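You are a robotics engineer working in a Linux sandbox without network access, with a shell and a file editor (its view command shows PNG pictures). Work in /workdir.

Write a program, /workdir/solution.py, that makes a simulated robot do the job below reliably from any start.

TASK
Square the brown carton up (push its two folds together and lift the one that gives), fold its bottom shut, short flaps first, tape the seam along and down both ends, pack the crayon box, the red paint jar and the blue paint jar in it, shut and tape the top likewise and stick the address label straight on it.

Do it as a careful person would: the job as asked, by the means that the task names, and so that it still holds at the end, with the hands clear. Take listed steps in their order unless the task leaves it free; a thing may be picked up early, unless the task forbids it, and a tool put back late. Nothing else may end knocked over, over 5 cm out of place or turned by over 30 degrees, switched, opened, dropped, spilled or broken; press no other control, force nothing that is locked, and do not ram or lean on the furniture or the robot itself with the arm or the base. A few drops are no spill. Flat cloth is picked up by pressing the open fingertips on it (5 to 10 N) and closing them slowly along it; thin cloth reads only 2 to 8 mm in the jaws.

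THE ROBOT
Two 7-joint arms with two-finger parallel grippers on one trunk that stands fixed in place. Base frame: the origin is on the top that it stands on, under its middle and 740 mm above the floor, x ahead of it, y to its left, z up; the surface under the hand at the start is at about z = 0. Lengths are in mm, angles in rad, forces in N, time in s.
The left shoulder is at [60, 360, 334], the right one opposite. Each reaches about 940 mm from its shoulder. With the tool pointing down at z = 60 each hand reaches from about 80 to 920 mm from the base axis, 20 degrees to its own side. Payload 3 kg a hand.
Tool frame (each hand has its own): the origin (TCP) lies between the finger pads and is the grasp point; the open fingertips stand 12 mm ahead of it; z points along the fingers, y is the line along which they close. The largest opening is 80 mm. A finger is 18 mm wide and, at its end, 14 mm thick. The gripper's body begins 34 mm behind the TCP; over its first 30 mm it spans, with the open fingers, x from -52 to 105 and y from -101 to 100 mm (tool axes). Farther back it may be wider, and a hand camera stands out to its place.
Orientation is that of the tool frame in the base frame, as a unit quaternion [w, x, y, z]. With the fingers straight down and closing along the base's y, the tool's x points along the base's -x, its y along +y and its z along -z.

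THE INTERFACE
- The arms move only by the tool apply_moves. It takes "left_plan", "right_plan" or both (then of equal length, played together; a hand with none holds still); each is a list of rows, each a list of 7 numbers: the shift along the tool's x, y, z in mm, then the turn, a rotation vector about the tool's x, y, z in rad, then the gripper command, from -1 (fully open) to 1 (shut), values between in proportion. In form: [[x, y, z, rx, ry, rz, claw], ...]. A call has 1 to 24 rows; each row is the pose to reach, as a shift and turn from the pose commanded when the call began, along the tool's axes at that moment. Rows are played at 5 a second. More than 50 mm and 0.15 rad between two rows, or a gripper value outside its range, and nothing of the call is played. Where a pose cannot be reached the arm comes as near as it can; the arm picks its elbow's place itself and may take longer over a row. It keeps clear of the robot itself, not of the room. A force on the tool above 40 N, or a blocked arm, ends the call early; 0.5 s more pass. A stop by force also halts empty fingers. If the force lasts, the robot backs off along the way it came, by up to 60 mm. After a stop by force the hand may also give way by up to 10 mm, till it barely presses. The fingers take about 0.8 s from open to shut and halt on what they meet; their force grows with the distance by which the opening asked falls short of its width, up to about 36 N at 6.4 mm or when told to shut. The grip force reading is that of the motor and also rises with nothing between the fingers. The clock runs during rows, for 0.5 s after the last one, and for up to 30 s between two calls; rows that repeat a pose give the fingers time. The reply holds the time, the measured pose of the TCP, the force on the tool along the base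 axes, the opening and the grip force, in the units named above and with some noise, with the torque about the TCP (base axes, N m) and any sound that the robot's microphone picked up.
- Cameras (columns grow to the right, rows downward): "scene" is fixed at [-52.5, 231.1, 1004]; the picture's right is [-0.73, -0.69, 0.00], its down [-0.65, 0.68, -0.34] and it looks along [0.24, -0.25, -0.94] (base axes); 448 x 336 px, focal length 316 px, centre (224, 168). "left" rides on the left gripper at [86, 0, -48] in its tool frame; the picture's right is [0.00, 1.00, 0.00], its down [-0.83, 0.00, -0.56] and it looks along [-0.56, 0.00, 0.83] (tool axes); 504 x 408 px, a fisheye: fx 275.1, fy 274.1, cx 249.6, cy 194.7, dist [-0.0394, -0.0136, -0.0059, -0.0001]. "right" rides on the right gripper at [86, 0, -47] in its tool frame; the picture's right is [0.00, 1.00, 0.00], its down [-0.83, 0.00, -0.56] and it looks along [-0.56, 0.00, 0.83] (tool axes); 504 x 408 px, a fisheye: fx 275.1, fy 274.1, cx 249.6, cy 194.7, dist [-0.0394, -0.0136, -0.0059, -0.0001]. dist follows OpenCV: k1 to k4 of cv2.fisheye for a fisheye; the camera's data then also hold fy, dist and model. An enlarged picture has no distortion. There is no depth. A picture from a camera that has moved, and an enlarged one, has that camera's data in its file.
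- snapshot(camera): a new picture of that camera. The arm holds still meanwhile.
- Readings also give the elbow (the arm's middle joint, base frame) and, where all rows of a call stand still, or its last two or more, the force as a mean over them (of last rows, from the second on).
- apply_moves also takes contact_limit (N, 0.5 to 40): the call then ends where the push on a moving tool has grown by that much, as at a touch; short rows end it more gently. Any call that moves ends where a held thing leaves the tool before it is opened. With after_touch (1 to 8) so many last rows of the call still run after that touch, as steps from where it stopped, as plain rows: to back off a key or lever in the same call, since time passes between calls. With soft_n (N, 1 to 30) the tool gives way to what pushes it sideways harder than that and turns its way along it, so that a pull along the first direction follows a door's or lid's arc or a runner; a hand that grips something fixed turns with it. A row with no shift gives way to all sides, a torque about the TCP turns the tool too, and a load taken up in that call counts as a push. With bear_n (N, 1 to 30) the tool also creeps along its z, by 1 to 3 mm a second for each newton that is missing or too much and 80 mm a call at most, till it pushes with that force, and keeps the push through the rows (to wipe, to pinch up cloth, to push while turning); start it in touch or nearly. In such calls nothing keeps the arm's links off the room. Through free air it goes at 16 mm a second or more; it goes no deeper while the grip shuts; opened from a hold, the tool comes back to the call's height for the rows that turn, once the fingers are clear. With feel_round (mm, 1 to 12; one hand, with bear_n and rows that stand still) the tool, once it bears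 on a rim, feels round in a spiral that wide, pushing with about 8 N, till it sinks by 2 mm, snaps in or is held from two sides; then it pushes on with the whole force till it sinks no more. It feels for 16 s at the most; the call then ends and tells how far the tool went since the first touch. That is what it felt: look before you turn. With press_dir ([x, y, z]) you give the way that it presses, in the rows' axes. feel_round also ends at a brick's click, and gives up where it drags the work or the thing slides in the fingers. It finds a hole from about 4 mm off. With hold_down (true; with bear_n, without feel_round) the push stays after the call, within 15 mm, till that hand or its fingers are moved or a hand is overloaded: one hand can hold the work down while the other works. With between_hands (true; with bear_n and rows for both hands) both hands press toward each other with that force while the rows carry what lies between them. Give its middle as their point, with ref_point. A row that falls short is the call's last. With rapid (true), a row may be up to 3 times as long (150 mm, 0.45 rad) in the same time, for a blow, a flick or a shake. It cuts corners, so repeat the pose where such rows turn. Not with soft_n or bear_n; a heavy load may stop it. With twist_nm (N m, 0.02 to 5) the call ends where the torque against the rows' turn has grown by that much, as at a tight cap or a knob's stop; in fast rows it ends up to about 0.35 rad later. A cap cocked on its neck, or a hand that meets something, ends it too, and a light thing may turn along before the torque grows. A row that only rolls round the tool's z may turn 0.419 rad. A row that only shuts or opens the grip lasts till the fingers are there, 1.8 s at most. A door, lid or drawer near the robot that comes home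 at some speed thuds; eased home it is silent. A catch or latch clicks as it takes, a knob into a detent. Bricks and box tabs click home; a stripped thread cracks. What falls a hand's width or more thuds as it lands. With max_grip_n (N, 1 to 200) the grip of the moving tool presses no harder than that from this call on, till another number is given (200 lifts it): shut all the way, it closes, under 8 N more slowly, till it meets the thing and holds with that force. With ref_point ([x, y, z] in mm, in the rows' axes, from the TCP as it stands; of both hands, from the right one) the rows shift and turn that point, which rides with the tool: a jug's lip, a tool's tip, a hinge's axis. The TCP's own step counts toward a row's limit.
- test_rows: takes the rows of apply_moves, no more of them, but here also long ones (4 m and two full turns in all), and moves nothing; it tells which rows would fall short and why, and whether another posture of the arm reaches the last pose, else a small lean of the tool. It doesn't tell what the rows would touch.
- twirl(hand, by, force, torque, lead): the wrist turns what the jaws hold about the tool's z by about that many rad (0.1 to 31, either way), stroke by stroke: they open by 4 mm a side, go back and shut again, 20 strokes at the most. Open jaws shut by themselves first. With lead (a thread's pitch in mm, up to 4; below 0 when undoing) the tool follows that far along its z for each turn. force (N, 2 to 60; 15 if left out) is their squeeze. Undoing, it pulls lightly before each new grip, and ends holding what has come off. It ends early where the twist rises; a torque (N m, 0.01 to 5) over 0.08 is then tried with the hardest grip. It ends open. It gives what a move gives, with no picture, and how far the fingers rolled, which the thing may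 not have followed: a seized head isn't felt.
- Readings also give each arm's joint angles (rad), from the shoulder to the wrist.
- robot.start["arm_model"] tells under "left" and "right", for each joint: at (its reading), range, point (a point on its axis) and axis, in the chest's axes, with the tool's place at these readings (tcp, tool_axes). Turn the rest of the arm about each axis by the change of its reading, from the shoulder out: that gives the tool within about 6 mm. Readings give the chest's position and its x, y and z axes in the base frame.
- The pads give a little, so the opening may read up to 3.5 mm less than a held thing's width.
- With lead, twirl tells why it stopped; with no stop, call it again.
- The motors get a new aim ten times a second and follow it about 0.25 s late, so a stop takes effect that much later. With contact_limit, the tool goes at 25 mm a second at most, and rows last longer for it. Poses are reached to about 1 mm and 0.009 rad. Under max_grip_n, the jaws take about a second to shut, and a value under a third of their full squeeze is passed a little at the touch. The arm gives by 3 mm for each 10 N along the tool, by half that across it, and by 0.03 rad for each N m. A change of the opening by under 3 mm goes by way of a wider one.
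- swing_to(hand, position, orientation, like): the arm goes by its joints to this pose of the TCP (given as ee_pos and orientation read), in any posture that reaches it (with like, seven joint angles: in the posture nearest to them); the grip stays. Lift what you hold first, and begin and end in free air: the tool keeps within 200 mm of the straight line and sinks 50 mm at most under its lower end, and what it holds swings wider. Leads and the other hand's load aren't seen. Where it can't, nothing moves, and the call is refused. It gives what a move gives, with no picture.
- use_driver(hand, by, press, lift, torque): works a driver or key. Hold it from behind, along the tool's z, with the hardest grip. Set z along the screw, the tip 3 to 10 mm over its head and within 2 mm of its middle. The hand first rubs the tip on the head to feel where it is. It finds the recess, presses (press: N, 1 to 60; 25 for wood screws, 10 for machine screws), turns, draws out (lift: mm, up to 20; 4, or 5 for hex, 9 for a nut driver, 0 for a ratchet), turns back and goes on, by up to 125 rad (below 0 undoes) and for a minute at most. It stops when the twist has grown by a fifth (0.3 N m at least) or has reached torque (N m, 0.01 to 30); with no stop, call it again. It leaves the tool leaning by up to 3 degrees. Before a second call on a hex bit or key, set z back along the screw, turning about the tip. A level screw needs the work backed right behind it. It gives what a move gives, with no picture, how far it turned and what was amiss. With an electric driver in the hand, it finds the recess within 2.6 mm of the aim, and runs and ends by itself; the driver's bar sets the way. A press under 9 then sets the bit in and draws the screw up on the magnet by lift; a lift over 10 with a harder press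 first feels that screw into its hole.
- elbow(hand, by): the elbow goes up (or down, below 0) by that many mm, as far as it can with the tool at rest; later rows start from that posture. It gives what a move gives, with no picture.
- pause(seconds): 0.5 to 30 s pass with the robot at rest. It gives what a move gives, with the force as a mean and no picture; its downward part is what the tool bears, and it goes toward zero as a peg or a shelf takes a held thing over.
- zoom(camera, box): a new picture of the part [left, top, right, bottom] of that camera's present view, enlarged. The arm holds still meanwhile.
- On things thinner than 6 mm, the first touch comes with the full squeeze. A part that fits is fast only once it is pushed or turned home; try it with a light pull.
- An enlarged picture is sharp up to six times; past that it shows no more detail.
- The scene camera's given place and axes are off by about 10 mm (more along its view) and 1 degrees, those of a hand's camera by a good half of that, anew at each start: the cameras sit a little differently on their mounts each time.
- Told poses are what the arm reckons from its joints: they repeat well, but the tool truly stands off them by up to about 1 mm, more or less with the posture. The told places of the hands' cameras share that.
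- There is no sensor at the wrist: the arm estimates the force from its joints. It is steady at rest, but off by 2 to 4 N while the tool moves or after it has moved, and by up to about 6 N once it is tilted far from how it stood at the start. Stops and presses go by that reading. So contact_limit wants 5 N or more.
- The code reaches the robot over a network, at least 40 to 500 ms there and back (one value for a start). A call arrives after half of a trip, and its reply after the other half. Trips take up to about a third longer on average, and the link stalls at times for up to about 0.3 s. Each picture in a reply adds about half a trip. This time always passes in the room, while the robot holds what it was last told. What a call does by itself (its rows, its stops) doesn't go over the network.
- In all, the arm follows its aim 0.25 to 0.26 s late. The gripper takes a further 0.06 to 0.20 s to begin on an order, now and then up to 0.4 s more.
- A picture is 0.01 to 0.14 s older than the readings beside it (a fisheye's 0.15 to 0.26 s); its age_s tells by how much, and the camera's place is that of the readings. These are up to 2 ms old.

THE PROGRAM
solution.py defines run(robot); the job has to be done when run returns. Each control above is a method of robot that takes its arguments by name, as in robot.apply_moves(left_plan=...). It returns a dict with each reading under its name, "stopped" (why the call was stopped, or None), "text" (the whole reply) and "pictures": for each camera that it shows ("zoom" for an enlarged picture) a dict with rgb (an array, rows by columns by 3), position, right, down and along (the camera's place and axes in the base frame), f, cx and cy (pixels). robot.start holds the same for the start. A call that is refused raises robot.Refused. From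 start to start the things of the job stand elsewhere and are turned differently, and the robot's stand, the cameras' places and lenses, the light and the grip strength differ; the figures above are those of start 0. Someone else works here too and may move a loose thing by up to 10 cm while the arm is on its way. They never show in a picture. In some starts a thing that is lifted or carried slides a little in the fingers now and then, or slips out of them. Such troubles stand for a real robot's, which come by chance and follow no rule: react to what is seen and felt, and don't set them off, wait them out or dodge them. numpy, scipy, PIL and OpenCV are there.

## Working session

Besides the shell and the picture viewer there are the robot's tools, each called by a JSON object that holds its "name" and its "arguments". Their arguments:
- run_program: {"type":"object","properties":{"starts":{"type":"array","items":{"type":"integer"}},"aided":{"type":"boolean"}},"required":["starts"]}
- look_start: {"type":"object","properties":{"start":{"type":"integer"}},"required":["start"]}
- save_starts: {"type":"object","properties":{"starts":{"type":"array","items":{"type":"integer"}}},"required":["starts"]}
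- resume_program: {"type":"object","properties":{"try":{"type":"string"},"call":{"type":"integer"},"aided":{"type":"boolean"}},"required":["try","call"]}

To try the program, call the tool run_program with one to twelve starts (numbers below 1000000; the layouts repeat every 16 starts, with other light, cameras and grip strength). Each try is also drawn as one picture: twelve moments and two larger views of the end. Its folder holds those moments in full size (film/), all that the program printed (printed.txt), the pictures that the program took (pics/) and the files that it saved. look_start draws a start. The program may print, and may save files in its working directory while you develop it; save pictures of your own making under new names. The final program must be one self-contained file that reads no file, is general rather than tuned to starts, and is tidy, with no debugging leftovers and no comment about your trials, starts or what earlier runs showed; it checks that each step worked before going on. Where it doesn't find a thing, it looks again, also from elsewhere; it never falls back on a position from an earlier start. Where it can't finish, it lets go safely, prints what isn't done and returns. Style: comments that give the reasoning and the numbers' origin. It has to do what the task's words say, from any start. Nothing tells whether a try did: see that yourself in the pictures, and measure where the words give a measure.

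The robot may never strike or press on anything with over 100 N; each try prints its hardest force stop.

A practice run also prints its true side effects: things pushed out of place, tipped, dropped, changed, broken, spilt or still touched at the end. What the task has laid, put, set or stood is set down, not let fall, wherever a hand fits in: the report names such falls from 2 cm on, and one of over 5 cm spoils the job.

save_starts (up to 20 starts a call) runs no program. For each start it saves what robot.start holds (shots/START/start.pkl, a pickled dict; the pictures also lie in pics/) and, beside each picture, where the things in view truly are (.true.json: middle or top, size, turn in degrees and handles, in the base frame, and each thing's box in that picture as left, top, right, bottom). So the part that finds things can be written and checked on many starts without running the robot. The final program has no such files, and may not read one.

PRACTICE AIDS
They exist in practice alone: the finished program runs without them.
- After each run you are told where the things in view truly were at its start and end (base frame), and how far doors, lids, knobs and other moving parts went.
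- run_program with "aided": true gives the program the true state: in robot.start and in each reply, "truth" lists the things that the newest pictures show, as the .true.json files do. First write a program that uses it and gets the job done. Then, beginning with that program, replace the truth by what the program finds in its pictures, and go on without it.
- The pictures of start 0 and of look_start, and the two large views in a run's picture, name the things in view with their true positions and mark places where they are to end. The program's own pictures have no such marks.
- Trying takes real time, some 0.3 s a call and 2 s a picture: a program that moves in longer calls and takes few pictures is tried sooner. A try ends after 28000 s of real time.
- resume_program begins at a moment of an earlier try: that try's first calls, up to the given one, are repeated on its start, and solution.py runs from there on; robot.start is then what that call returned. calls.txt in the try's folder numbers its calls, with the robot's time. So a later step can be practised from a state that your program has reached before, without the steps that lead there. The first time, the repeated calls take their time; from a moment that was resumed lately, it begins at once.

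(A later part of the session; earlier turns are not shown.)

View /workdir/v/m.png

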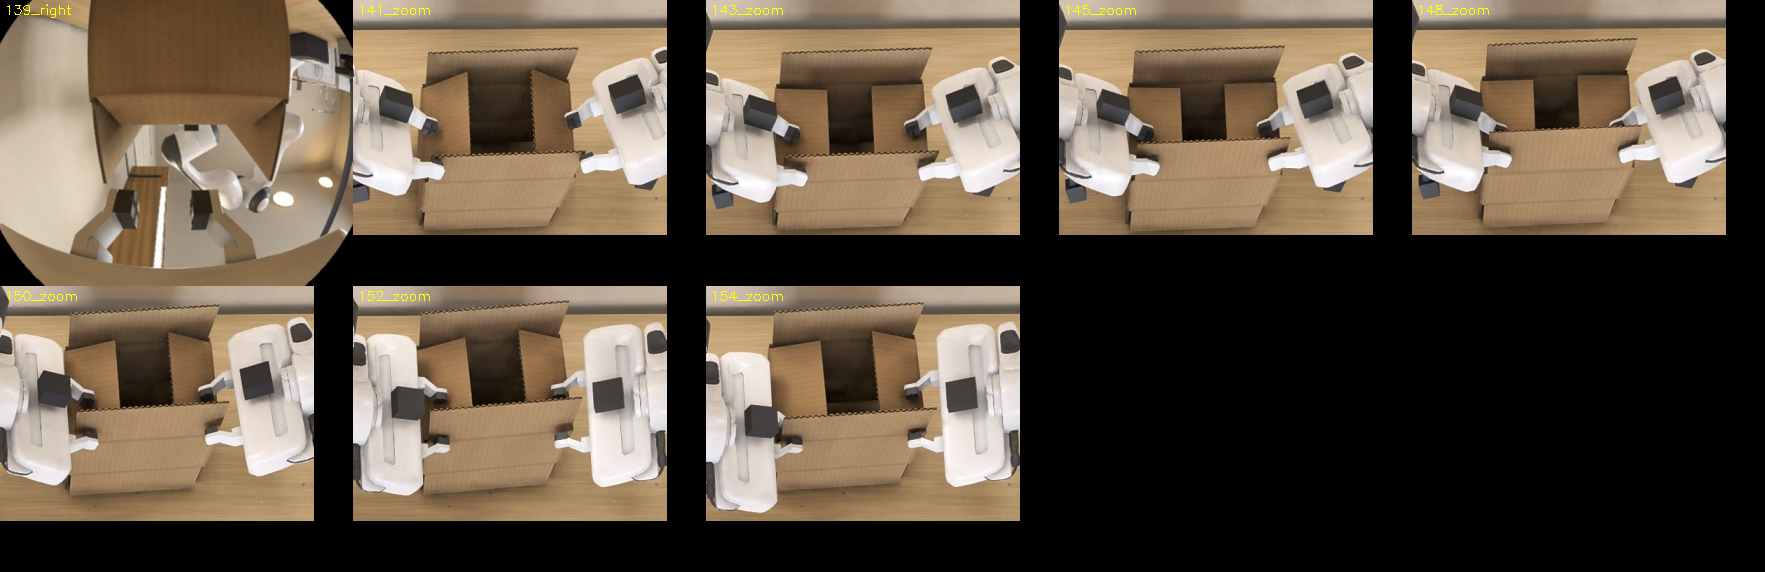

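```bash
cd /workdir && ls -la . src t && wc -l src/* t/*
```

```text
.:
total 140
drwxr-xr-x  9 agent agent  4096 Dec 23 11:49 .
drwxr-xr-x 22 root  root   4096 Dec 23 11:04 ..
-rw-r--r--  1 agent agent   606 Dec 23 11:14 build.py
-rw-r--r--  1 agent agent  1333 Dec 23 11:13 cam.py
-rwxr-xr-x  1 agent agent   386 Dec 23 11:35 last.sh
-rw-r--r--  1 agent agent 28375 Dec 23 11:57 lib.py
-rw-r--r--  1 agent agent  2452 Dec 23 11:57 mock.py
-rw-r--r--  1 agent agent   605 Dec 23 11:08 mont.py
drwxr-xr-x  2 agent agent  4096 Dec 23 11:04 pics
drwxr-xr-x 26 agent agent  4096 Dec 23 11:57 runs
-rw-r--r--  1 agent agent  1622 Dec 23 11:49 s1.py
drwxr-xr-x 18 agent agent  4096 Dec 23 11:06 shots
-rw-r--r--  1 agent agent 35093 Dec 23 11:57 solution.py
drwxr-xr-x  2 agent agent  4096 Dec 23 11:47 src
drwxr-xr-x  3 agent agent  4096 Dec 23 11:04 start0
drwxr-xr-x  2 agent agent  4096 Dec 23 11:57 t
-rw-r--r--  1 agent agent   696 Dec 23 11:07 tr.py
drwxr-xr-x  2 agent agent  4096 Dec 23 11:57 v
-rw-r--r--  1 agent agent  1263 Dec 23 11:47 vw.py
-rw-r--r--  1 agent agent   435 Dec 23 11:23 ws.py

src:
total 52
drwxr-xr-x 2 agent agent  4096 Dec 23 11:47 .
drwxr-xr-x 9 agent agent  4096 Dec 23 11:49 ..
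-rw-r--r-- 1 agent agent  3739 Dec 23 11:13 a_geom.py
-rw-r--r-- 1 agent agent  4498 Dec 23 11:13 b_kin.py
-rw-r--r-- 1 agent agent   919 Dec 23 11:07 base0.py
-rw-r--r-- 1 agent agent 12632 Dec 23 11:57 c_motion.py
-rw-r--r-- 1 agent agent  5718 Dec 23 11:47 d_view.py
-rw-r--r-- 1 agent agent  1788 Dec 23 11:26 dev.py

t:
total 64
drwxr-xr-x 2 agent agent 4096 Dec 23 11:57 .
drwxr-xr-x 9 agent agent 4096 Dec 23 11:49 ..
-rw-r--r-- 1 agent agent 4781 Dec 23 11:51 common.py
-rw-r--r-- 1 agent agent 2243 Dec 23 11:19 e1.py
-rw-r--r-- 1 agent agent 1175 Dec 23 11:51 e10.py
-rw-r--r-- 1 agent agent 1014 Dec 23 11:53 e11.py
-rw-r--r-- 1 agent agent 1937 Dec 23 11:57 e12.py
-rw-r--r-- 1 agent agent 1870 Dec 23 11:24 e2.py
-rw-r--r-- 1 agent agent  837 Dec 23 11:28 e3.py
-rw-r--r-- 1 agent agent 2061 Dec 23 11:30 e4.py
-rw-r--r-- 1 agent agent 1241 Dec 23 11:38 e5.py
-rw-r--r-- 1 agent agent 1047 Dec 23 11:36 e6.py
-rw-r--r-- 1 agent agent 1220 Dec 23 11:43 e7.py
-rw-r--r-- 1 agent agent 1680 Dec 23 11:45 e8.py
-rw-r--r-- 1 agent agent  385 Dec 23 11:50 e9.py
  150 src/a_geom.py
   87 src/b_kin.py
   20 src/base0.py
  246 src/c_motion.py
  116 src/d_view.py
   38 src/dev.py
   82 t/common.py
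   39 t/e1.py
   21 t/e10.py
   19 t/e11.py
   32 t/e12.py
   28 t/e2.py
   13 t/e3.py
   33 t/e4.py
   21 t/e5.py
   15 t/e6.py
   19 t/e7.py
   31 t/e8.py
    7 t/e9.py
 1017 total
```

```bash
cd /workdir && cat src/a_geom.py src/b_kin.py
```

```text
import itertools

import cv2
import numpy as np
from scipy.optimize import least_squares
from scipy.spatial.transform import Rotation

X, Y, Z = np.eye(3)
DEG = np.pi / 180
OTHER = {"left": "right", "right": "left"}


class Failed(Exception):
    """A step that could not be done; its text says which and why."""


# ------------------------------------------------------------------ geometry
# Poses are 4x4 matrices in the base frame, lengths mm, angles rad.

def vec(*v):
    return np.array(v, float)


def unit(v):
    v = np.asarray(v, float)
    return v / np.linalg.norm(v, axis=-1, keepdims=True)


def norm(v):
    return np.linalg.norm(v, axis=-1)


def wrap(a, period=2 * np.pi):
    return (a + period / 2) % period - period / 2


def turn(axis, angle):
    return Rotation.from_rotvec(np.asarray(axis, float) * angle).as_matrix()


def rotvec(R):
    return Rotation.from_matrix(R).as_rotvec()


def pose(p=(0, 0, 0), R=None):
    T = np.eye(4)
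    T[:3, 3] = p
    if R is not None:
        T[:3, :3] = R
    return T


def flat_pose(x, y, yaw, z=0.0):
    return pose((x, y, z), turn(Z, yaw))


def yaw_of(T):
    return np.arctan2(T[1, 0], T[0, 0])


def inv(T):
    return pose(-T[:3, :3].T @ T[:3, 3], T[:3, :3].T)


def at(T, p):
    """The point(s) p of frame T, in the base frame."""
    return np.asarray(p, float) @ T[:3, :3].T + T[:3, 3]


def moved(T, d):
    return pose(T[:3, 3] + d, T[:3, :3])


def about(point, axis, angle):
    """The rigid turn about a line."""
    R = turn(axis, angle)
    return pose(point - R @ point, R)


def axes(z, x=None, y=None):
    """Right-handed axes with this z, and x (or y) as near to the given one as it can be."""
    z = unit(z)
    if x is None:
        x = np.cross(y, z)
    y = unit(np.cross(z, x))
    return np.column_stack([np.cross(y, z), y, z])


def placed(R, local, world):
    """The pose with axes R whose point `local` lies at `world`."""
    return pose(np.asarray(world, float) - R @ np.asarray(local, float), R)


def between(A, B, s):
    w = rotvec(B[:3, :3] @ A[:3, :3].T)
    return pose(A[:3, 3] + s * (B[:3, 3] - A[:3, 3]), turn(w, s) @ A[:3, :3])


def gap(A, B):
    """Distance and angle between two poses."""
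    return norm(A[:3, 3] - B[:3, 3]), norm(rotvec(A[:3, :3].T @ B[:3, :3]))


def steps_between(A, B, mm, rad):
    d, a = gap(A, B)
    return max(1, int(np.ceil(max(d / mm, a / rad) - 1e-6)))


def densify(poses, mm, rad):
    out = [poses[0]]
    for A, B in zip(poses, poses[1:]):
        n = steps_between(A, B, mm, rad)
        out += [between(A, B, k / n) for k in range(1, n + 1)]
    return out


class Block:
    """A box-shaped obstacle, given by its bounds in frame T."""

    def __init__(self, T, low, high):
        low, high = vec(*low), vec(*high)
        self.R, self.centre, self.half = T[:3, :3], at(T, (low + high) / 2), (high - low) / 2

    def distance(self, p):
        d = np.abs((p - self.centre) @ self.R) - self.half
        return norm(np.maximum(d, 0)) + np.minimum(d.max(-1), 0)


class Post:
    """An upright cylinder that stands on the table."""

    def __init__(self, xy, radius, top):
        self.xy, self.radius, self.top = vec(*xy[:2]), radius, top

    def distance(self, p):
        d = np.stack([norm(p[..., :2] - self.xy) - self.radius, p[..., 2] - self.top], -1)
        return norm(np.maximum(d, 0)) + np.minimum(d.max(-1), 0)


class Balls:
    """A set of spheres: an arm, as the other arm sees it."""

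    def __init__(self, centres, radii):
        self.centres, self.radii = centres, radii

    def distance(self, p):
        d2 = (p ** 2).sum(-1)[..., None] - 2 * p @ self.centres.T + (self.centres ** 2).sum(-1)
        return (np.sqrt(np.maximum(d2, 0)) - self.radii).min(-1)


# ------------------------------------------------------------------ the arm's shape and joints

def hand_balls():
    """The gripper without its fingers as spheres (x, y, z, r) in the tool frame. The outer
    bounds are the stated ones; the parts within them were measured in pictures of the hand."""
    body = [(0, y, z, 21) for y in np.linspace(-81, 81, 9) for z in (-54, -78)]
    corners = [(x, y, -42, 9) for x in (-9, 9) for y in (-93, 93)]
    back_box = [(-37, y, z, 17) for y in (-6, 6) for z in (-58, -74)]
    camera = [(89, 0, -52, 19), (66, 0, -66, 10), (46, 0, -76, 12)]
    flange = [(0, 0, -92, 34), (0, 0, -135, 48)]
    plug_and_grip = [(0, y, -120, 24) for y in (-68, 68)]
    return np.array(body + corners + back_box + camera + flange + plug_and_grip, float)


class Chain:
    """One arm's kinematics from robot.start["arm_model"]; works on many postures at once."""

    def __init__(self, model, chest):
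        self.q0 = vec(*model["at"])
        self.low, self.high = np.array(model["range"]).T
        self.point = at(chest, model["point"])
        self.axis = unit(np.array(model["axis"]) @ chest[:3, :3].T)
        tool_axes = Rotation.from_matrix(np.array(model["tool_axes"]).T).as_matrix()
        self.tool = chest @ pose(model["tcp"], tool_axes)
        self.cross = np.array([np.cross(a, np.eye(3)).T for a in self.axis])
        self.shoulder = self.point[1]
        # Links as spheres: tubes of 60 mm radius, joint housings 65 mm to either side.
        p, a = self.point, self.axis
        fore = a[4] * np.sign(a[4] @ (p[4] - p[3]))
        back = -self.tool[:3, 2]
        balls = [(0, p[1] + s * a[1], 64) for s in (-65, 0, 65)]
        balls += [(0, p[1] - s * Z, 62) for s in (80, 150)]
        balls += [(1, p[1] + s * (p[2] - p[1]), 60) for s in (0.35, 0.55, 0.75)]
        balls += [(2, p[3] + s * a[3], 58) for s in (-55, 0, 55)]
        balls += [(4, p[4] - s * fore, 58) for s in (310, 250, 200)]
        balls += [(4, p[4] - s * fore + d * a[5], r) for s, d, r in ((140, 55, 42), (75, 80, 40), (0, 80, 52))]
        balls += [(5, p[4] + 10 * a[5], 56)]
        balls += [(5, p[6] + s * back, 48) for s in (70, 110, 145)]
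        self.link = np.array([b[0] for b in balls])
        self.centre = np.array([b[1] for b in balls])
        self.radius = np.array([b[2] for b in balls], float)

    def links(self, Q):
        """Turn (n,7,3,3) and shift (n,7,3) of each link from the model's posture."""
        d = np.atleast_2d(Q) - self.q0
        s, c = np.sin(d)[..., None, None], np.cos(d)[..., None, None]
        own = np.eye(3) + s * self.cross + (1 - c) * (self.cross @ self.cross)
        shift = self.point - (own @ self.point[..., None])[..., 0]
        R, t = own.copy(), shift.copy()
        for j in range(1, 7):
            R[:, j] = R[:, j - 1] @ own[:, j]
            t[:, j] = t[:, j - 1] + (R[:, j - 1] @ shift[:, j, :, None])[..., 0]
        return R, t

    def tools(self, R, t):
        return R[:, 6] @ self.tool[:3, :3], R[:, 6] @ self.tool[:3, 3] + t[:, 6]

    def tool_pose(self, q):
        Rt, pt = self.tools(*self.links(q))
        return pose(pt[0], Rt[0])

    def solve(self, Q, T, rounds):
        """Least joint change from each posture in Q to the pose T; also the error left, in mm
        (a radian counts as 300 mm)."""
        Q = np.atleast_2d(Q).copy()
        for k in range(rounds + 1):
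            R, t = self.links(Q)
            Rt, pt = self.tools(R, t)
            e = np.hstack([T[:3, 3] - pt, 300 * rotvec(T[:3, :3] @ Rt.transpose(0, 2, 1))])
            if k == rounds or np.abs(e).max() < 0.05:
                return Q, norm(e)
            a = (R @ self.axis[..., None])[..., 0]
            p = (R @ self.point[..., None])[..., 0] + t
            J = np.concatenate([np.cross(a, pt[:, None] - p), 300 * a], -1)
            step = (J @ np.linalg.solve(J.transpose(0, 2, 1) @ J + 25 * np.eye(6), e[..., None]))[..., 0]
            step *= np.minimum(1, 0.5 / (np.abs(step).max(1, keepdims=True) + 1e-9))
            Q = np.clip(Q + step, self.low, self.high)

    def balls(self, Q, on_tool):
        """Centres (n,m,3) and radii of the links' spheres, followed by those on the tool."""
        R, t = self.links(Q)
        Rt, pt = self.tools(R, t)
        arm = (R[:, self.link] @ self.centre[..., None])[..., 0] + t[:, self.link]
        hand = on_tool[:, :3] @ Rt.transpose(0, 2, 1) + pt[:, None]
        return np.concatenate([arm, hand], 1), np.concatenate([self.radius, on_tool[:, 3]])
```

```bash
cd /workdir && cat src/c_motion.py src/d_view.py src/dev.py
```

```text
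class Arm:
    """What is known of one arm: its latest readings and the pose and opening last ordered."""

    def __init__(self, name, start):
        chest = pose(start["chest position"], np.array(start["chest axes"]).T)
        self.name, self.chain = name, Chain(start["arm_model"][name], chest)
        self.read(start)
        self.aim, self.opening = self.T.copy(), min(self.width, 80.0)
        self.load = np.zeros((0, 4))    # what it holds, as spheres in the tool frame

    def read(self, reply):
        def get(key):
            return np.array(reply[f"{self.name}_{key}"], float)
        self.T = pose(get("ee_pos"), Rotation.from_quat(np.roll(get("orientation"), -1)).as_matrix())
        self.q, self.force, self.moment = get("joint angles"), get("ft_force"), get("moment")
        self.width = float(get("grip_width"))

    def on_tool(self, opening=None, fingers=True, load=None):
        """Spheres that ride on the tool. A finger is 14 mm thick at its end and 26 at its root."""
        half = (self.opening if opening is None else opening) / 2
        tips = [(0, s * (half + y), z, r) for s in (-1, 1)
                for y, z, r in ((7, 3, 10), (10, -12, 11), (17, -27, 13))]
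        return np.vstack([HAND_BALLS] + [tips] * fingers + [self.load if load is None else load])

    def as_obstacle(self, q=None):
        centres, radii = self.chain.balls(self.q if q is None else q, self.on_tool())
        return Balls(centres[0], radii)


HAND_BALLS = hand_balls()
NO_LOAD = np.zeros((0, 4))


class Motion:
    """Moves both arms among the known obstacles."""

    def __init__(self, robot):
        self.robot = robot
        self.arm = {hand: Arm(hand, robot.start) for hand in OTHER}
        self.reply = robot.start
        self.random = np.random.default_rng(0)
        self.things = {}                # name -> list of obstacles
        # The robot's own fixed parts: the camera mast (it leans back by 1 in 4), its foot and
        # bracket, and the arms' feet.
        heights = np.arange(100, 1150, 35.0)
        mast = np.column_stack([np.maximum(25 - heights / 4, -165), 0 * heights, heights])
        self.frame = [Balls(mast, np.where(heights > 850, 100.0, 24.0)), Post((0, 0), 50, 90),
                      Block(pose(), (-150, -32, 75), (72, 32, 112))]
        for arm in self.arm.values():
            foot = arm.chain.shoulder * (1, 1, 0)
            self.frame += [Post(foot, 74, 140), Block(pose(foot), (-155, -95, 0), (-35, 95, 90))]

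    # -------------------------------------------------------------- planning

    def clearance(self, hand, Q, skip=(), extra=(), other=True, **tool):
        """Least distance (mm) of each posture from the table, the robot and the things."""
        arm = self.arm[hand]
        P, r = arm.chain.balls(Q, arm.on_tool(**tool))
        near_shoulder, beyond_elbow = 8, 15     # counts of Chain's spheres, from the foot out
        own = norm(P[:, beyond_elbow:, None] - P[:, None, :near_shoulder])
        least = (own - r[beyond_elbow:, None] - r[:near_shoulder]).min((1, 2))
        P, r = P[:, near_shoulder - 2:], r[near_shoulder - 2:]
        shapes = self.frame + list(extra) + [self.arm[OTHER[hand]].as_obstacle()] * other
        shapes += [s for name, parts in self.things.items() if name not in skip for s in parts]
        free = P[..., 2]
        for shape in shapes:
            free = np.minimum(free, shape.distance(P))
        return np.minimum(least, (free - r).min(1))

    def postures(self, hand, path, seeds=None, **how):
        """Ways for the arm to follow a path of tool poses, best first: their joint tracks
        (n, steps, 7) and their margins. A margin is the least clearance in mm, and no more
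        than 100 mm for each radian left to a joint's stop."""
        arm = self.arm[hand]
        chain = arm.chain
        if seeds is None:
            seeds = np.vstack([arm.q, chain.q0, self.random.uniform(chain.low, chain.high, (70, 7))])
        Q, error = chain.solve(seeds, path[0], 40)
        tracks = Q[error < 0.5, None]
        for T in densify(path, 30, 0.15)[1:]:
            if len(tracks):
                Q, error = chain.solve(tracks[:, -1], T, 5)
                smooth = (error < 0.5) & (np.abs(Q - tracks[:, -1]).max(1) < 0.55)
                tracks = np.concatenate([tracks, Q[:, None]], 1)[smooth]
        if not len(tracks):
            return tracks, np.zeros(0)
        free = self.clearance(hand, tracks.reshape(-1, 7), **how).reshape(tracks.shape[:2])
        play = np.minimum(tracks - chain.low, chain.high - tracks).min((1, 2))
        margin = np.minimum(free.min(1), 100 * play)
        merit = (np.minimum(margin, 25) + 15 * np.minimum(play, 0.5)
                 - 1.5 * norm(tracks[:, 0] - arm.q) - 2 * np.abs(tracks[:, :, 2]).mean(1))
        order = np.argsort(-merit)
        return tracks[order], margin[order]

    def margin(self, hand, path, **how):
        margins = self.postures(hand, path, **how)[1]
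        return margins[0] if len(margins) else -np.inf

    def route(self, hand, goal, skip):
        """Postures from the present one to the goal with free straight ways between them
        (two random trees grown toward each other, then shortened)."""
        arm = self.arm[hand]
        ends = np.array([arm.q, goal])
        at_ends = self.clearance(hand, ends, skip)

        def reach(a, b):
            """How much of the way from a to b is free: by 25 mm, or less close to a tight end."""
            s = np.linspace(0, 1, 2 + int(np.abs(b - a).max() / 0.04))
            Q = a + s[:, None] * (b - a)
            needed = np.minimum(25, (at_ends - 2 + 15 * norm(Q[:, None] - ends)).min(1))
            blocked = np.flatnonzero(self.clearance(hand, Q, skip) < needed)
            return s[max(blocked[0] - 2, 0)] if len(blocked) else 1.0

        def grow(tree, target, stride):
            branch = min(tree, key=lambda b: norm(b[-1] - target))
            step = (target - branch[-1]) * min(1, stride / (norm(target - branch[-1]) + 1e-9))
            part = reach(branch[-1], branch[-1] + step)
            if part > 0:
                tree.append(branch + [branch[-1] + part * step])
            return part

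        if reach(*ends) == 1:
            return list(ends)
        trees = [[[ends[0]]], [[ends[1]]]]
        for k in range(1500):
            mine, theirs = trees[k % 2], trees[1 - k % 2]
            middle = ends[0] + self.random.uniform() * (ends[1] - ends[0])
            sample = middle + self.random.normal(0, min(0.3 + k / 200, 1.5), 7)
            sample = np.clip(sample, arm.chain.low + 0.1, arm.chain.high - 0.1)
            if grow(mine, sample, 0.9) > 0 and grow(theirs, mine[-1][-1], np.inf) == 1:
                break
        else:
            return None
        way = trees[0][-1] + trees[1][-1][-2::-1]
        for _ in range(3):
            way = [a + s * (b - a) for a, b in zip(way, way[1:]) for s in (0, 0.5)] + way[-1:]
            short, i = [way[0]], 0
            while i < len(way) - 1:
                i = next(j for j in range(len(way) - 1, i, -1) if j == i + 1 or reach(way[i], way[j]) == 1)
                short.append(way[i])
            way = short[::-1]
        return way[::-1]

    # -------------------------------------------------------------- moving

    def note(self, reply):
        self.reply = reply
        for arm in self.arm.values():
            arm.read(reply)
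        return reply["stopped"]

    def swing(self, hand, q, T=None):
        """Go to a posture by the joints, in pieces short enough that swing_to takes them straight."""
        arm = self.arm[hand]
        first = arm.q
        n = max(1, int(np.ceil(np.abs((q - first) * (1, 1, 1, 1, 0.7, 0.7, 0.3)).max() / 0.7)))
        for k in range(1, n + 1):
            like = first + (q - first) * k / n
            goal = T if k == n and T is not None else arm.chain.tool_pose(like)
            turned = np.roll(Rotation.from_matrix(goal[:3, :3]).as_quat(), 1)
            try:
                stopped = self.note(self.robot.swing_to(hand=hand, position=goal[:3, 3].tolist(),
                                                        orientation=turned.tolist(), like=like.tolist()))
            except self.robot.Refused as why:
                log("refused", hand, like, why)  #DEV
                return False
            arm.aim = arm.T.copy() if stopped else goal
            log("swing", hand, arm.T[:3, 3], "q", arm.q, "off", np.abs(arm.q - like).max(), stopped, level=1 if stopped or np.abs(arm.q - like).max() > 0.15 else 2)  #DEV
            if stopped or np.abs(arm.q - like).max() > 0.35:
                return False
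        return True

    def travel(self, hand, path, skip=(), least=0.0, **how):
        """Bring the hand through free air to the first pose of a path, in a posture from which
        the rest of it can be followed. Things in `skip` may be touched on that rest only."""
        for attempt in range(6):
            tracks, margins = self.postures(hand, path, skip=skip, **how)
            good = tracks[margins > least]
            log("travel", hand, path[0][:3, 3], "margins", margins[:3], level=1 if attempt or not len(good) or margins[0] < 5 else 2)  #DEV
            way = self.route(hand, good[attempt // 2 % len(good), 0], ()) if len(good) else None
            if way and all(self.swing(hand, q) for q in way[1:-1]) and self.swing(hand, way[-1], path[0]):
                return
        raise Failed(f"the {hand} hand found no way to {np.round(path[0][:3, 3])}")

    def follow(self, speed=150.0, spin=0.7, dwell=0, left=None, right=None, **options):
        """Lead the tools along their paths, in step with each other, at `speed` mm/s and `spin`
        rad/s at most. A path holds poses, or pairs of a pose and the jaws' opening. Gives why
        the robot stopped, or None."""
        paths = {}
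        for h, path in (("left", left), ("right", right)):
            if path is not None:
                paths[h] = [(self.arm[h].aim, self.arm[h].opening)]
                for step in path:
                    paths[h].append(step if isinstance(step, tuple) else (step, paths[h][-1][1]))
        rows = {h: [] for h in paths}
        for i in range(1, min(map(len, paths.values()))):
            n = max(steps_between(p[i - 1][0], p[i][0], speed / 5, spin / 5) for p in paths.values())
            for h, p in paths.items():
                (A, a), (B, b) = p[i - 1], p[i]
                rows[h] += [(between(A, B, k / n), a + (b - a) * k / n) for k in range(1, n + 1)]
        rows = {h: r + r[-1:] * dwell for h, r in rows.items()}
        for first in range(0, min(map(len, rows.values())), 24):
            plans = {}
            for h in rows:
                arm = self.arm[h]
                steps = [(inv(arm.aim) @ T, opening) for T, opening in rows[h][first:first + 24]]
                plans[h + "_plan"] = [[*S[:3, 3].tolist(), *rotvec(S[:3, :3]).tolist(),
                                       float(np.clip(1 - opening / 40, -1, 1))] for S, opening in steps]
                arm.aim, arm.opening = rows[h][first + len(steps) - 1]
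            stopped = self.note(self.robot.apply_moves(**plans, **options))
            for h in rows:
                arm = self.arm[h]
                log("rows", h, "t", self.reply["t"], arm.T[:3, 3], "err", arm.T[:3, 3] - arm.aim[:3, 3], gap(arm.T, arm.aim)[1], "F", arm.force, "w", arm.width, "q", arm.q, stopped, level=1 if stopped else 2)  #DEV
                off, askew = gap(arm.T, arm.aim)
                if not stopped and "bear_n" not in options and (off > 14 or askew > 0.12):
                    stopped = "the arm fell short"
                if stopped or "bear_n" in options:
                    arm.aim = arm.T.copy()
            if stopped:
                return stopped
        return None

    def move(self, hand, *path, **options):
        """Follow a path with one hand; a stop is a failure."""
        self.move_both(**{hand: path}, **options)

    def move_both(self, **options):
        stopped = self.follow(**options)
        if stopped:
            raise Failed(f"a move was stopped ({stopped})")

    def shift(self, hand, d, **options):
        self.move(hand, moved(self.arm[hand].aim, d), **options)

    def grip(self, hand, opening, **options):
        """Set the jaws' opening in mm; gives the opening that they came to."""
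        arm = self.arm[hand]
        if opening != arm.opening or options:
            arm.opening = float(opening)
            self.follow(**{hand: [arm.aim]}, **options)
        return arm.width

    def rest(self, seconds=0.5):
        self.note(self.robot.pause(seconds=seconds))


# ------------------------------------------------------------------ pictures

class View:
    """A picture with its camera. `fix` is the camera's true pose in its told frame."""

    def __init__(self, picture, fix=np.eye(4)):
        self.rgb = np.asarray(picture["rgb"], np.uint8)
        told_axes = np.array([picture["right"], picture["down"], picture["along"]], float).T
        self.told = pose(picture["position"], Rotation.from_matrix(told_axes).as_matrix())
        self.T = self.told @ fix
        self.f = vec(picture["f"], picture.get("fy", picture["f"]))
        self.centre = vec(picture["cx"], picture["cy"]) - 0.5     # pixel n spans n to n + 1
        self.dist = picture["dist"] if picture.get("model") == "fisheye" else None

    def bend(self, angle):
        return angle * np.polyval([*self.dist[::-1], 1], angle ** 2)

    def pixel(self, p):
        """Where points show; those behind the camera or outside the lens come out far off."""
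        c = (np.asarray(p, float) - self.T[:3, 3]) @ self.T[:3, :3]
        out = norm(c[..., :2]) + 1e-9
        angle = np.arctan2(out, c[..., 2])
        radius = np.tan(angle) if self.dist is None else self.bend(angle)
        return c[..., :2] * (np.where(angle < 1.05, radius, 99) / out)[..., None] * self.f + self.centre

    def own_ray(self, uv):
        n = (np.asarray(uv, float) - self.centre) / self.f
        if self.dist is not None:
            angles = np.linspace(0, 1.3, 400)
            radius = norm(n)[..., None] + 1e-9
            n = n * np.tan(np.interp(radius, self.bend(angles), angles)) / radius
        return unit(np.concatenate([n, np.ones_like(n[..., :1])], -1))

    def ray(self, uv):
        return self.own_ray(uv) @ self.T[:3, :3].T

    def on_level(self, uv, z):
        rays = self.ray(uv)
        return self.T[:3, 3] + rays * (z - self.T[2, 3]) / rays[..., 2:]

    def sees(self, p):
        uv = self.pixel(p)
        return ((uv > 2) & (uv < vec(*self.rgb.shape[1::-1]) - 3)).all(-1)

    def colour(self, p, image=None):
        """The picture's values at a grid (rows, columns, 3) of points."""
        image = self.rgb if image is None else image
        return cv2.remap(image.astype(np.float32), self.pixel(p).astype(np.float32), None, cv2.INTER_LINEAR)


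def grid(T, xs, ys):
    """Points of frame T's x-y plane, as (len(ys), len(xs), 3)."""
    x, y = np.meshgrid(xs, ys)
    return at(T, np.stack([x, y, 0 * x], -1))


def table_matches(a, b, points, shown_a, shown_b):
    """Marks on the table that two views share, as rays in each camera's own frame. Both views
    are redrawn as seen from above, where they differ by a small shift only."""
    def detail(view):
        grey = np.log(view.colour(points).mean(-1) + 10)
        return cv2.GaussianBlur(grey, (0, 0), 1.0) - cv2.GaussianBlur(grey, (0, 0), 6)

    half, reach = 11, 24        # a patch's half width, and the largest shift looked for, in cells
    one, two = detail(a), detail(b)
    both = cv2.erode((shown_a & shown_b).astype(np.uint8), np.ones((35, 35)))
    inner = np.zeros_like(both)
    inner[half + reach:-half - reach, half + reach:-half - reach] = 1
    corners = cv2.goodFeaturesToTrack(one, 400, 1e-4, 10, mask=both * inner, blockSize=9)
    along, across = points[0, 1] - points[0, 0], points[1, 0] - points[0, 0]
    pairs = []
    for u, v in [] if corners is None else corners.reshape(-1, 2).astype(int):
        def around(image, r):
            return image[v - r:v + r + 1, u - r:u + r + 1]
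        score = cv2.matchTemplate(around(two, half + reach), around(one, half), cv2.TM_CCOEFF_NORMED)
        j, i = np.unravel_index(score.argmax(), score.shape)
        if not (3 <= min(i, j) and max(i, j) <= 2 * reach - 3):
            continue
        rival = score.copy()
        rival[j - 3:j + 4, i - 3:i + 4] = 0
        if score[j, i] > max(0.75, rival.max() + 0.06):
            s = score[j - 1:j + 2, i - 1:i + 2]
            slope = vec(s[1, 2] - s[1, 0], s[2, 1] - s[0, 1]) / 2
            mixed = (s[2, 2] + s[0, 0] - s[0, 2] - s[2, 0]) / 4
            curve = [[s[1, 2] + s[1, 0] - 2 * s[1, 1], mixed], [mixed, s[2, 1] + s[0, 1] - 2 * s[1, 1]]]
            du, dv = vec(i, j) - reach - np.clip(np.linalg.pinv(curve) @ slope, -1, 1)
            pairs.append((points[v, u], points[v, u] + du * along + dv * across))
    pairs = np.reshape(pairs, (-1, 2, 3))
    return a.own_ray(a.pixel(pairs[:, 0])), b.own_ray(b.pixel(pairs[:, 1]))


def mount_error(matches):
    """How a hand camera truly sits, from marks that must lie at one place in all its views.
    A mark's height only shifts it along the line between the two cameras, so that part of the
    mismatch is weighed apart: marks on the table give both parts, others just one."""
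    def mismatch(x):
        fix, parts = pose(x[:3], turn(x[3:], DEG)), []
        for a, b, *rays in matches:
            places, slopes = [], []
            for view, own in zip((a, b), rays):
                T = view.told @ fix
                ray = own @ T[:3, :3].T
                slopes.append(ray[:, :2] / ray[:, 2:])
                places.append(T[:2, 3] - T[2, 3] * slopes[-1])
            d, way = places[0] - places[1], unit(slopes[0] - slopes[1])
            parts += [d[:, 0] * way[:, 1] - d[:, 1] * way[:, 0], (d * way).sum(1)]
        return np.concatenate(parts)

    x = np.zeros(6)
    spread = vec(5, 5, 5, 0.6, 0.6, 0.6)        # the stated size of the error, mm and degrees
    for scale in (6, 3, 1.5, 0.8, 0.5, 0.5, 0.5):
        weight = 1 / scale / (1 + (mismatch(x) / scale) ** 2)
        x = least_squares(lambda y: np.r_[weight * mismatch(y), y / spread], x).x
    return pose(x[:3], turn(x[3:], DEG)), int((np.abs(mismatch(x)) < 0.7).sum())


import pickle, json, os, time, traceback
np.set_printoptions(precision=2, suppress=True, linewidth=200)
_LOG = open('log.txt', 'a') if '/runs/' in os.getcwd() else None
_CALLS = [0]
def _fmt(x):
    if isinstance(x, np.ndarray):
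        return '[' + ' '.join(_fmt(v) for v in x) + ']'
    if isinstance(x, (float, np.floating)):
        return f'{x:.1f}' if abs(x) >= 10 else f'{x:.2f}'
    if isinstance(x, (list, tuple)): return '(' + ' '.join(_fmt(v) for v in x) + ')'
    return str(x).split('; the commanded')[0].replace('the force on the tool changed by as much as was asked','touch')
def log(*a, level=1):
    s = f'#{_CALLS[0]} ' + ' '.join(_fmt(x) for x in a)
    if _LOG: _LOG.write(('  ' if level > 1 else '') + s + '\n'); _LOG.flush()
    elif level < 2: print(s)
class Spy:
    """dev wrapper: counts calls, keeps truth, logs sounds"""
    def __init__(s, robot):
        s._r = robot; s.start = robot.start; s.Refused = robot.Refused; s.truth = {}
        s._take(robot.start)
    def _take(s, r):
        jars = []
        for t in r.get('truth') or []:
            t = dict(t); t.pop('box', None); t['call'] = _CALLS[0]
            if t['name'] == 'paint jar': jars.append(t)
            s.truth[t['name']] = t
        if jars: s.truth['jars'] = jars
    def __getattr__(s, n):
        f = getattr(s._r, n)
        def g(**k):
            r = f(**k)
            if n != 'test_rows': _CALLS[0] += 1
            s._take(r)
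            for line in r.get('text', '').split('\n'):
                if line and n != 'test_rows' and not line.startswith(('t:', 'stopped', 'stops so far', 'left_', 'right_', 'chest', 'left joints', 'right joints', 'pictures')): log('TEXT', line[:300], level=2 if n in ('zoom', 'snapshot') else 1)
            return r
        return g
MOCK = False
```

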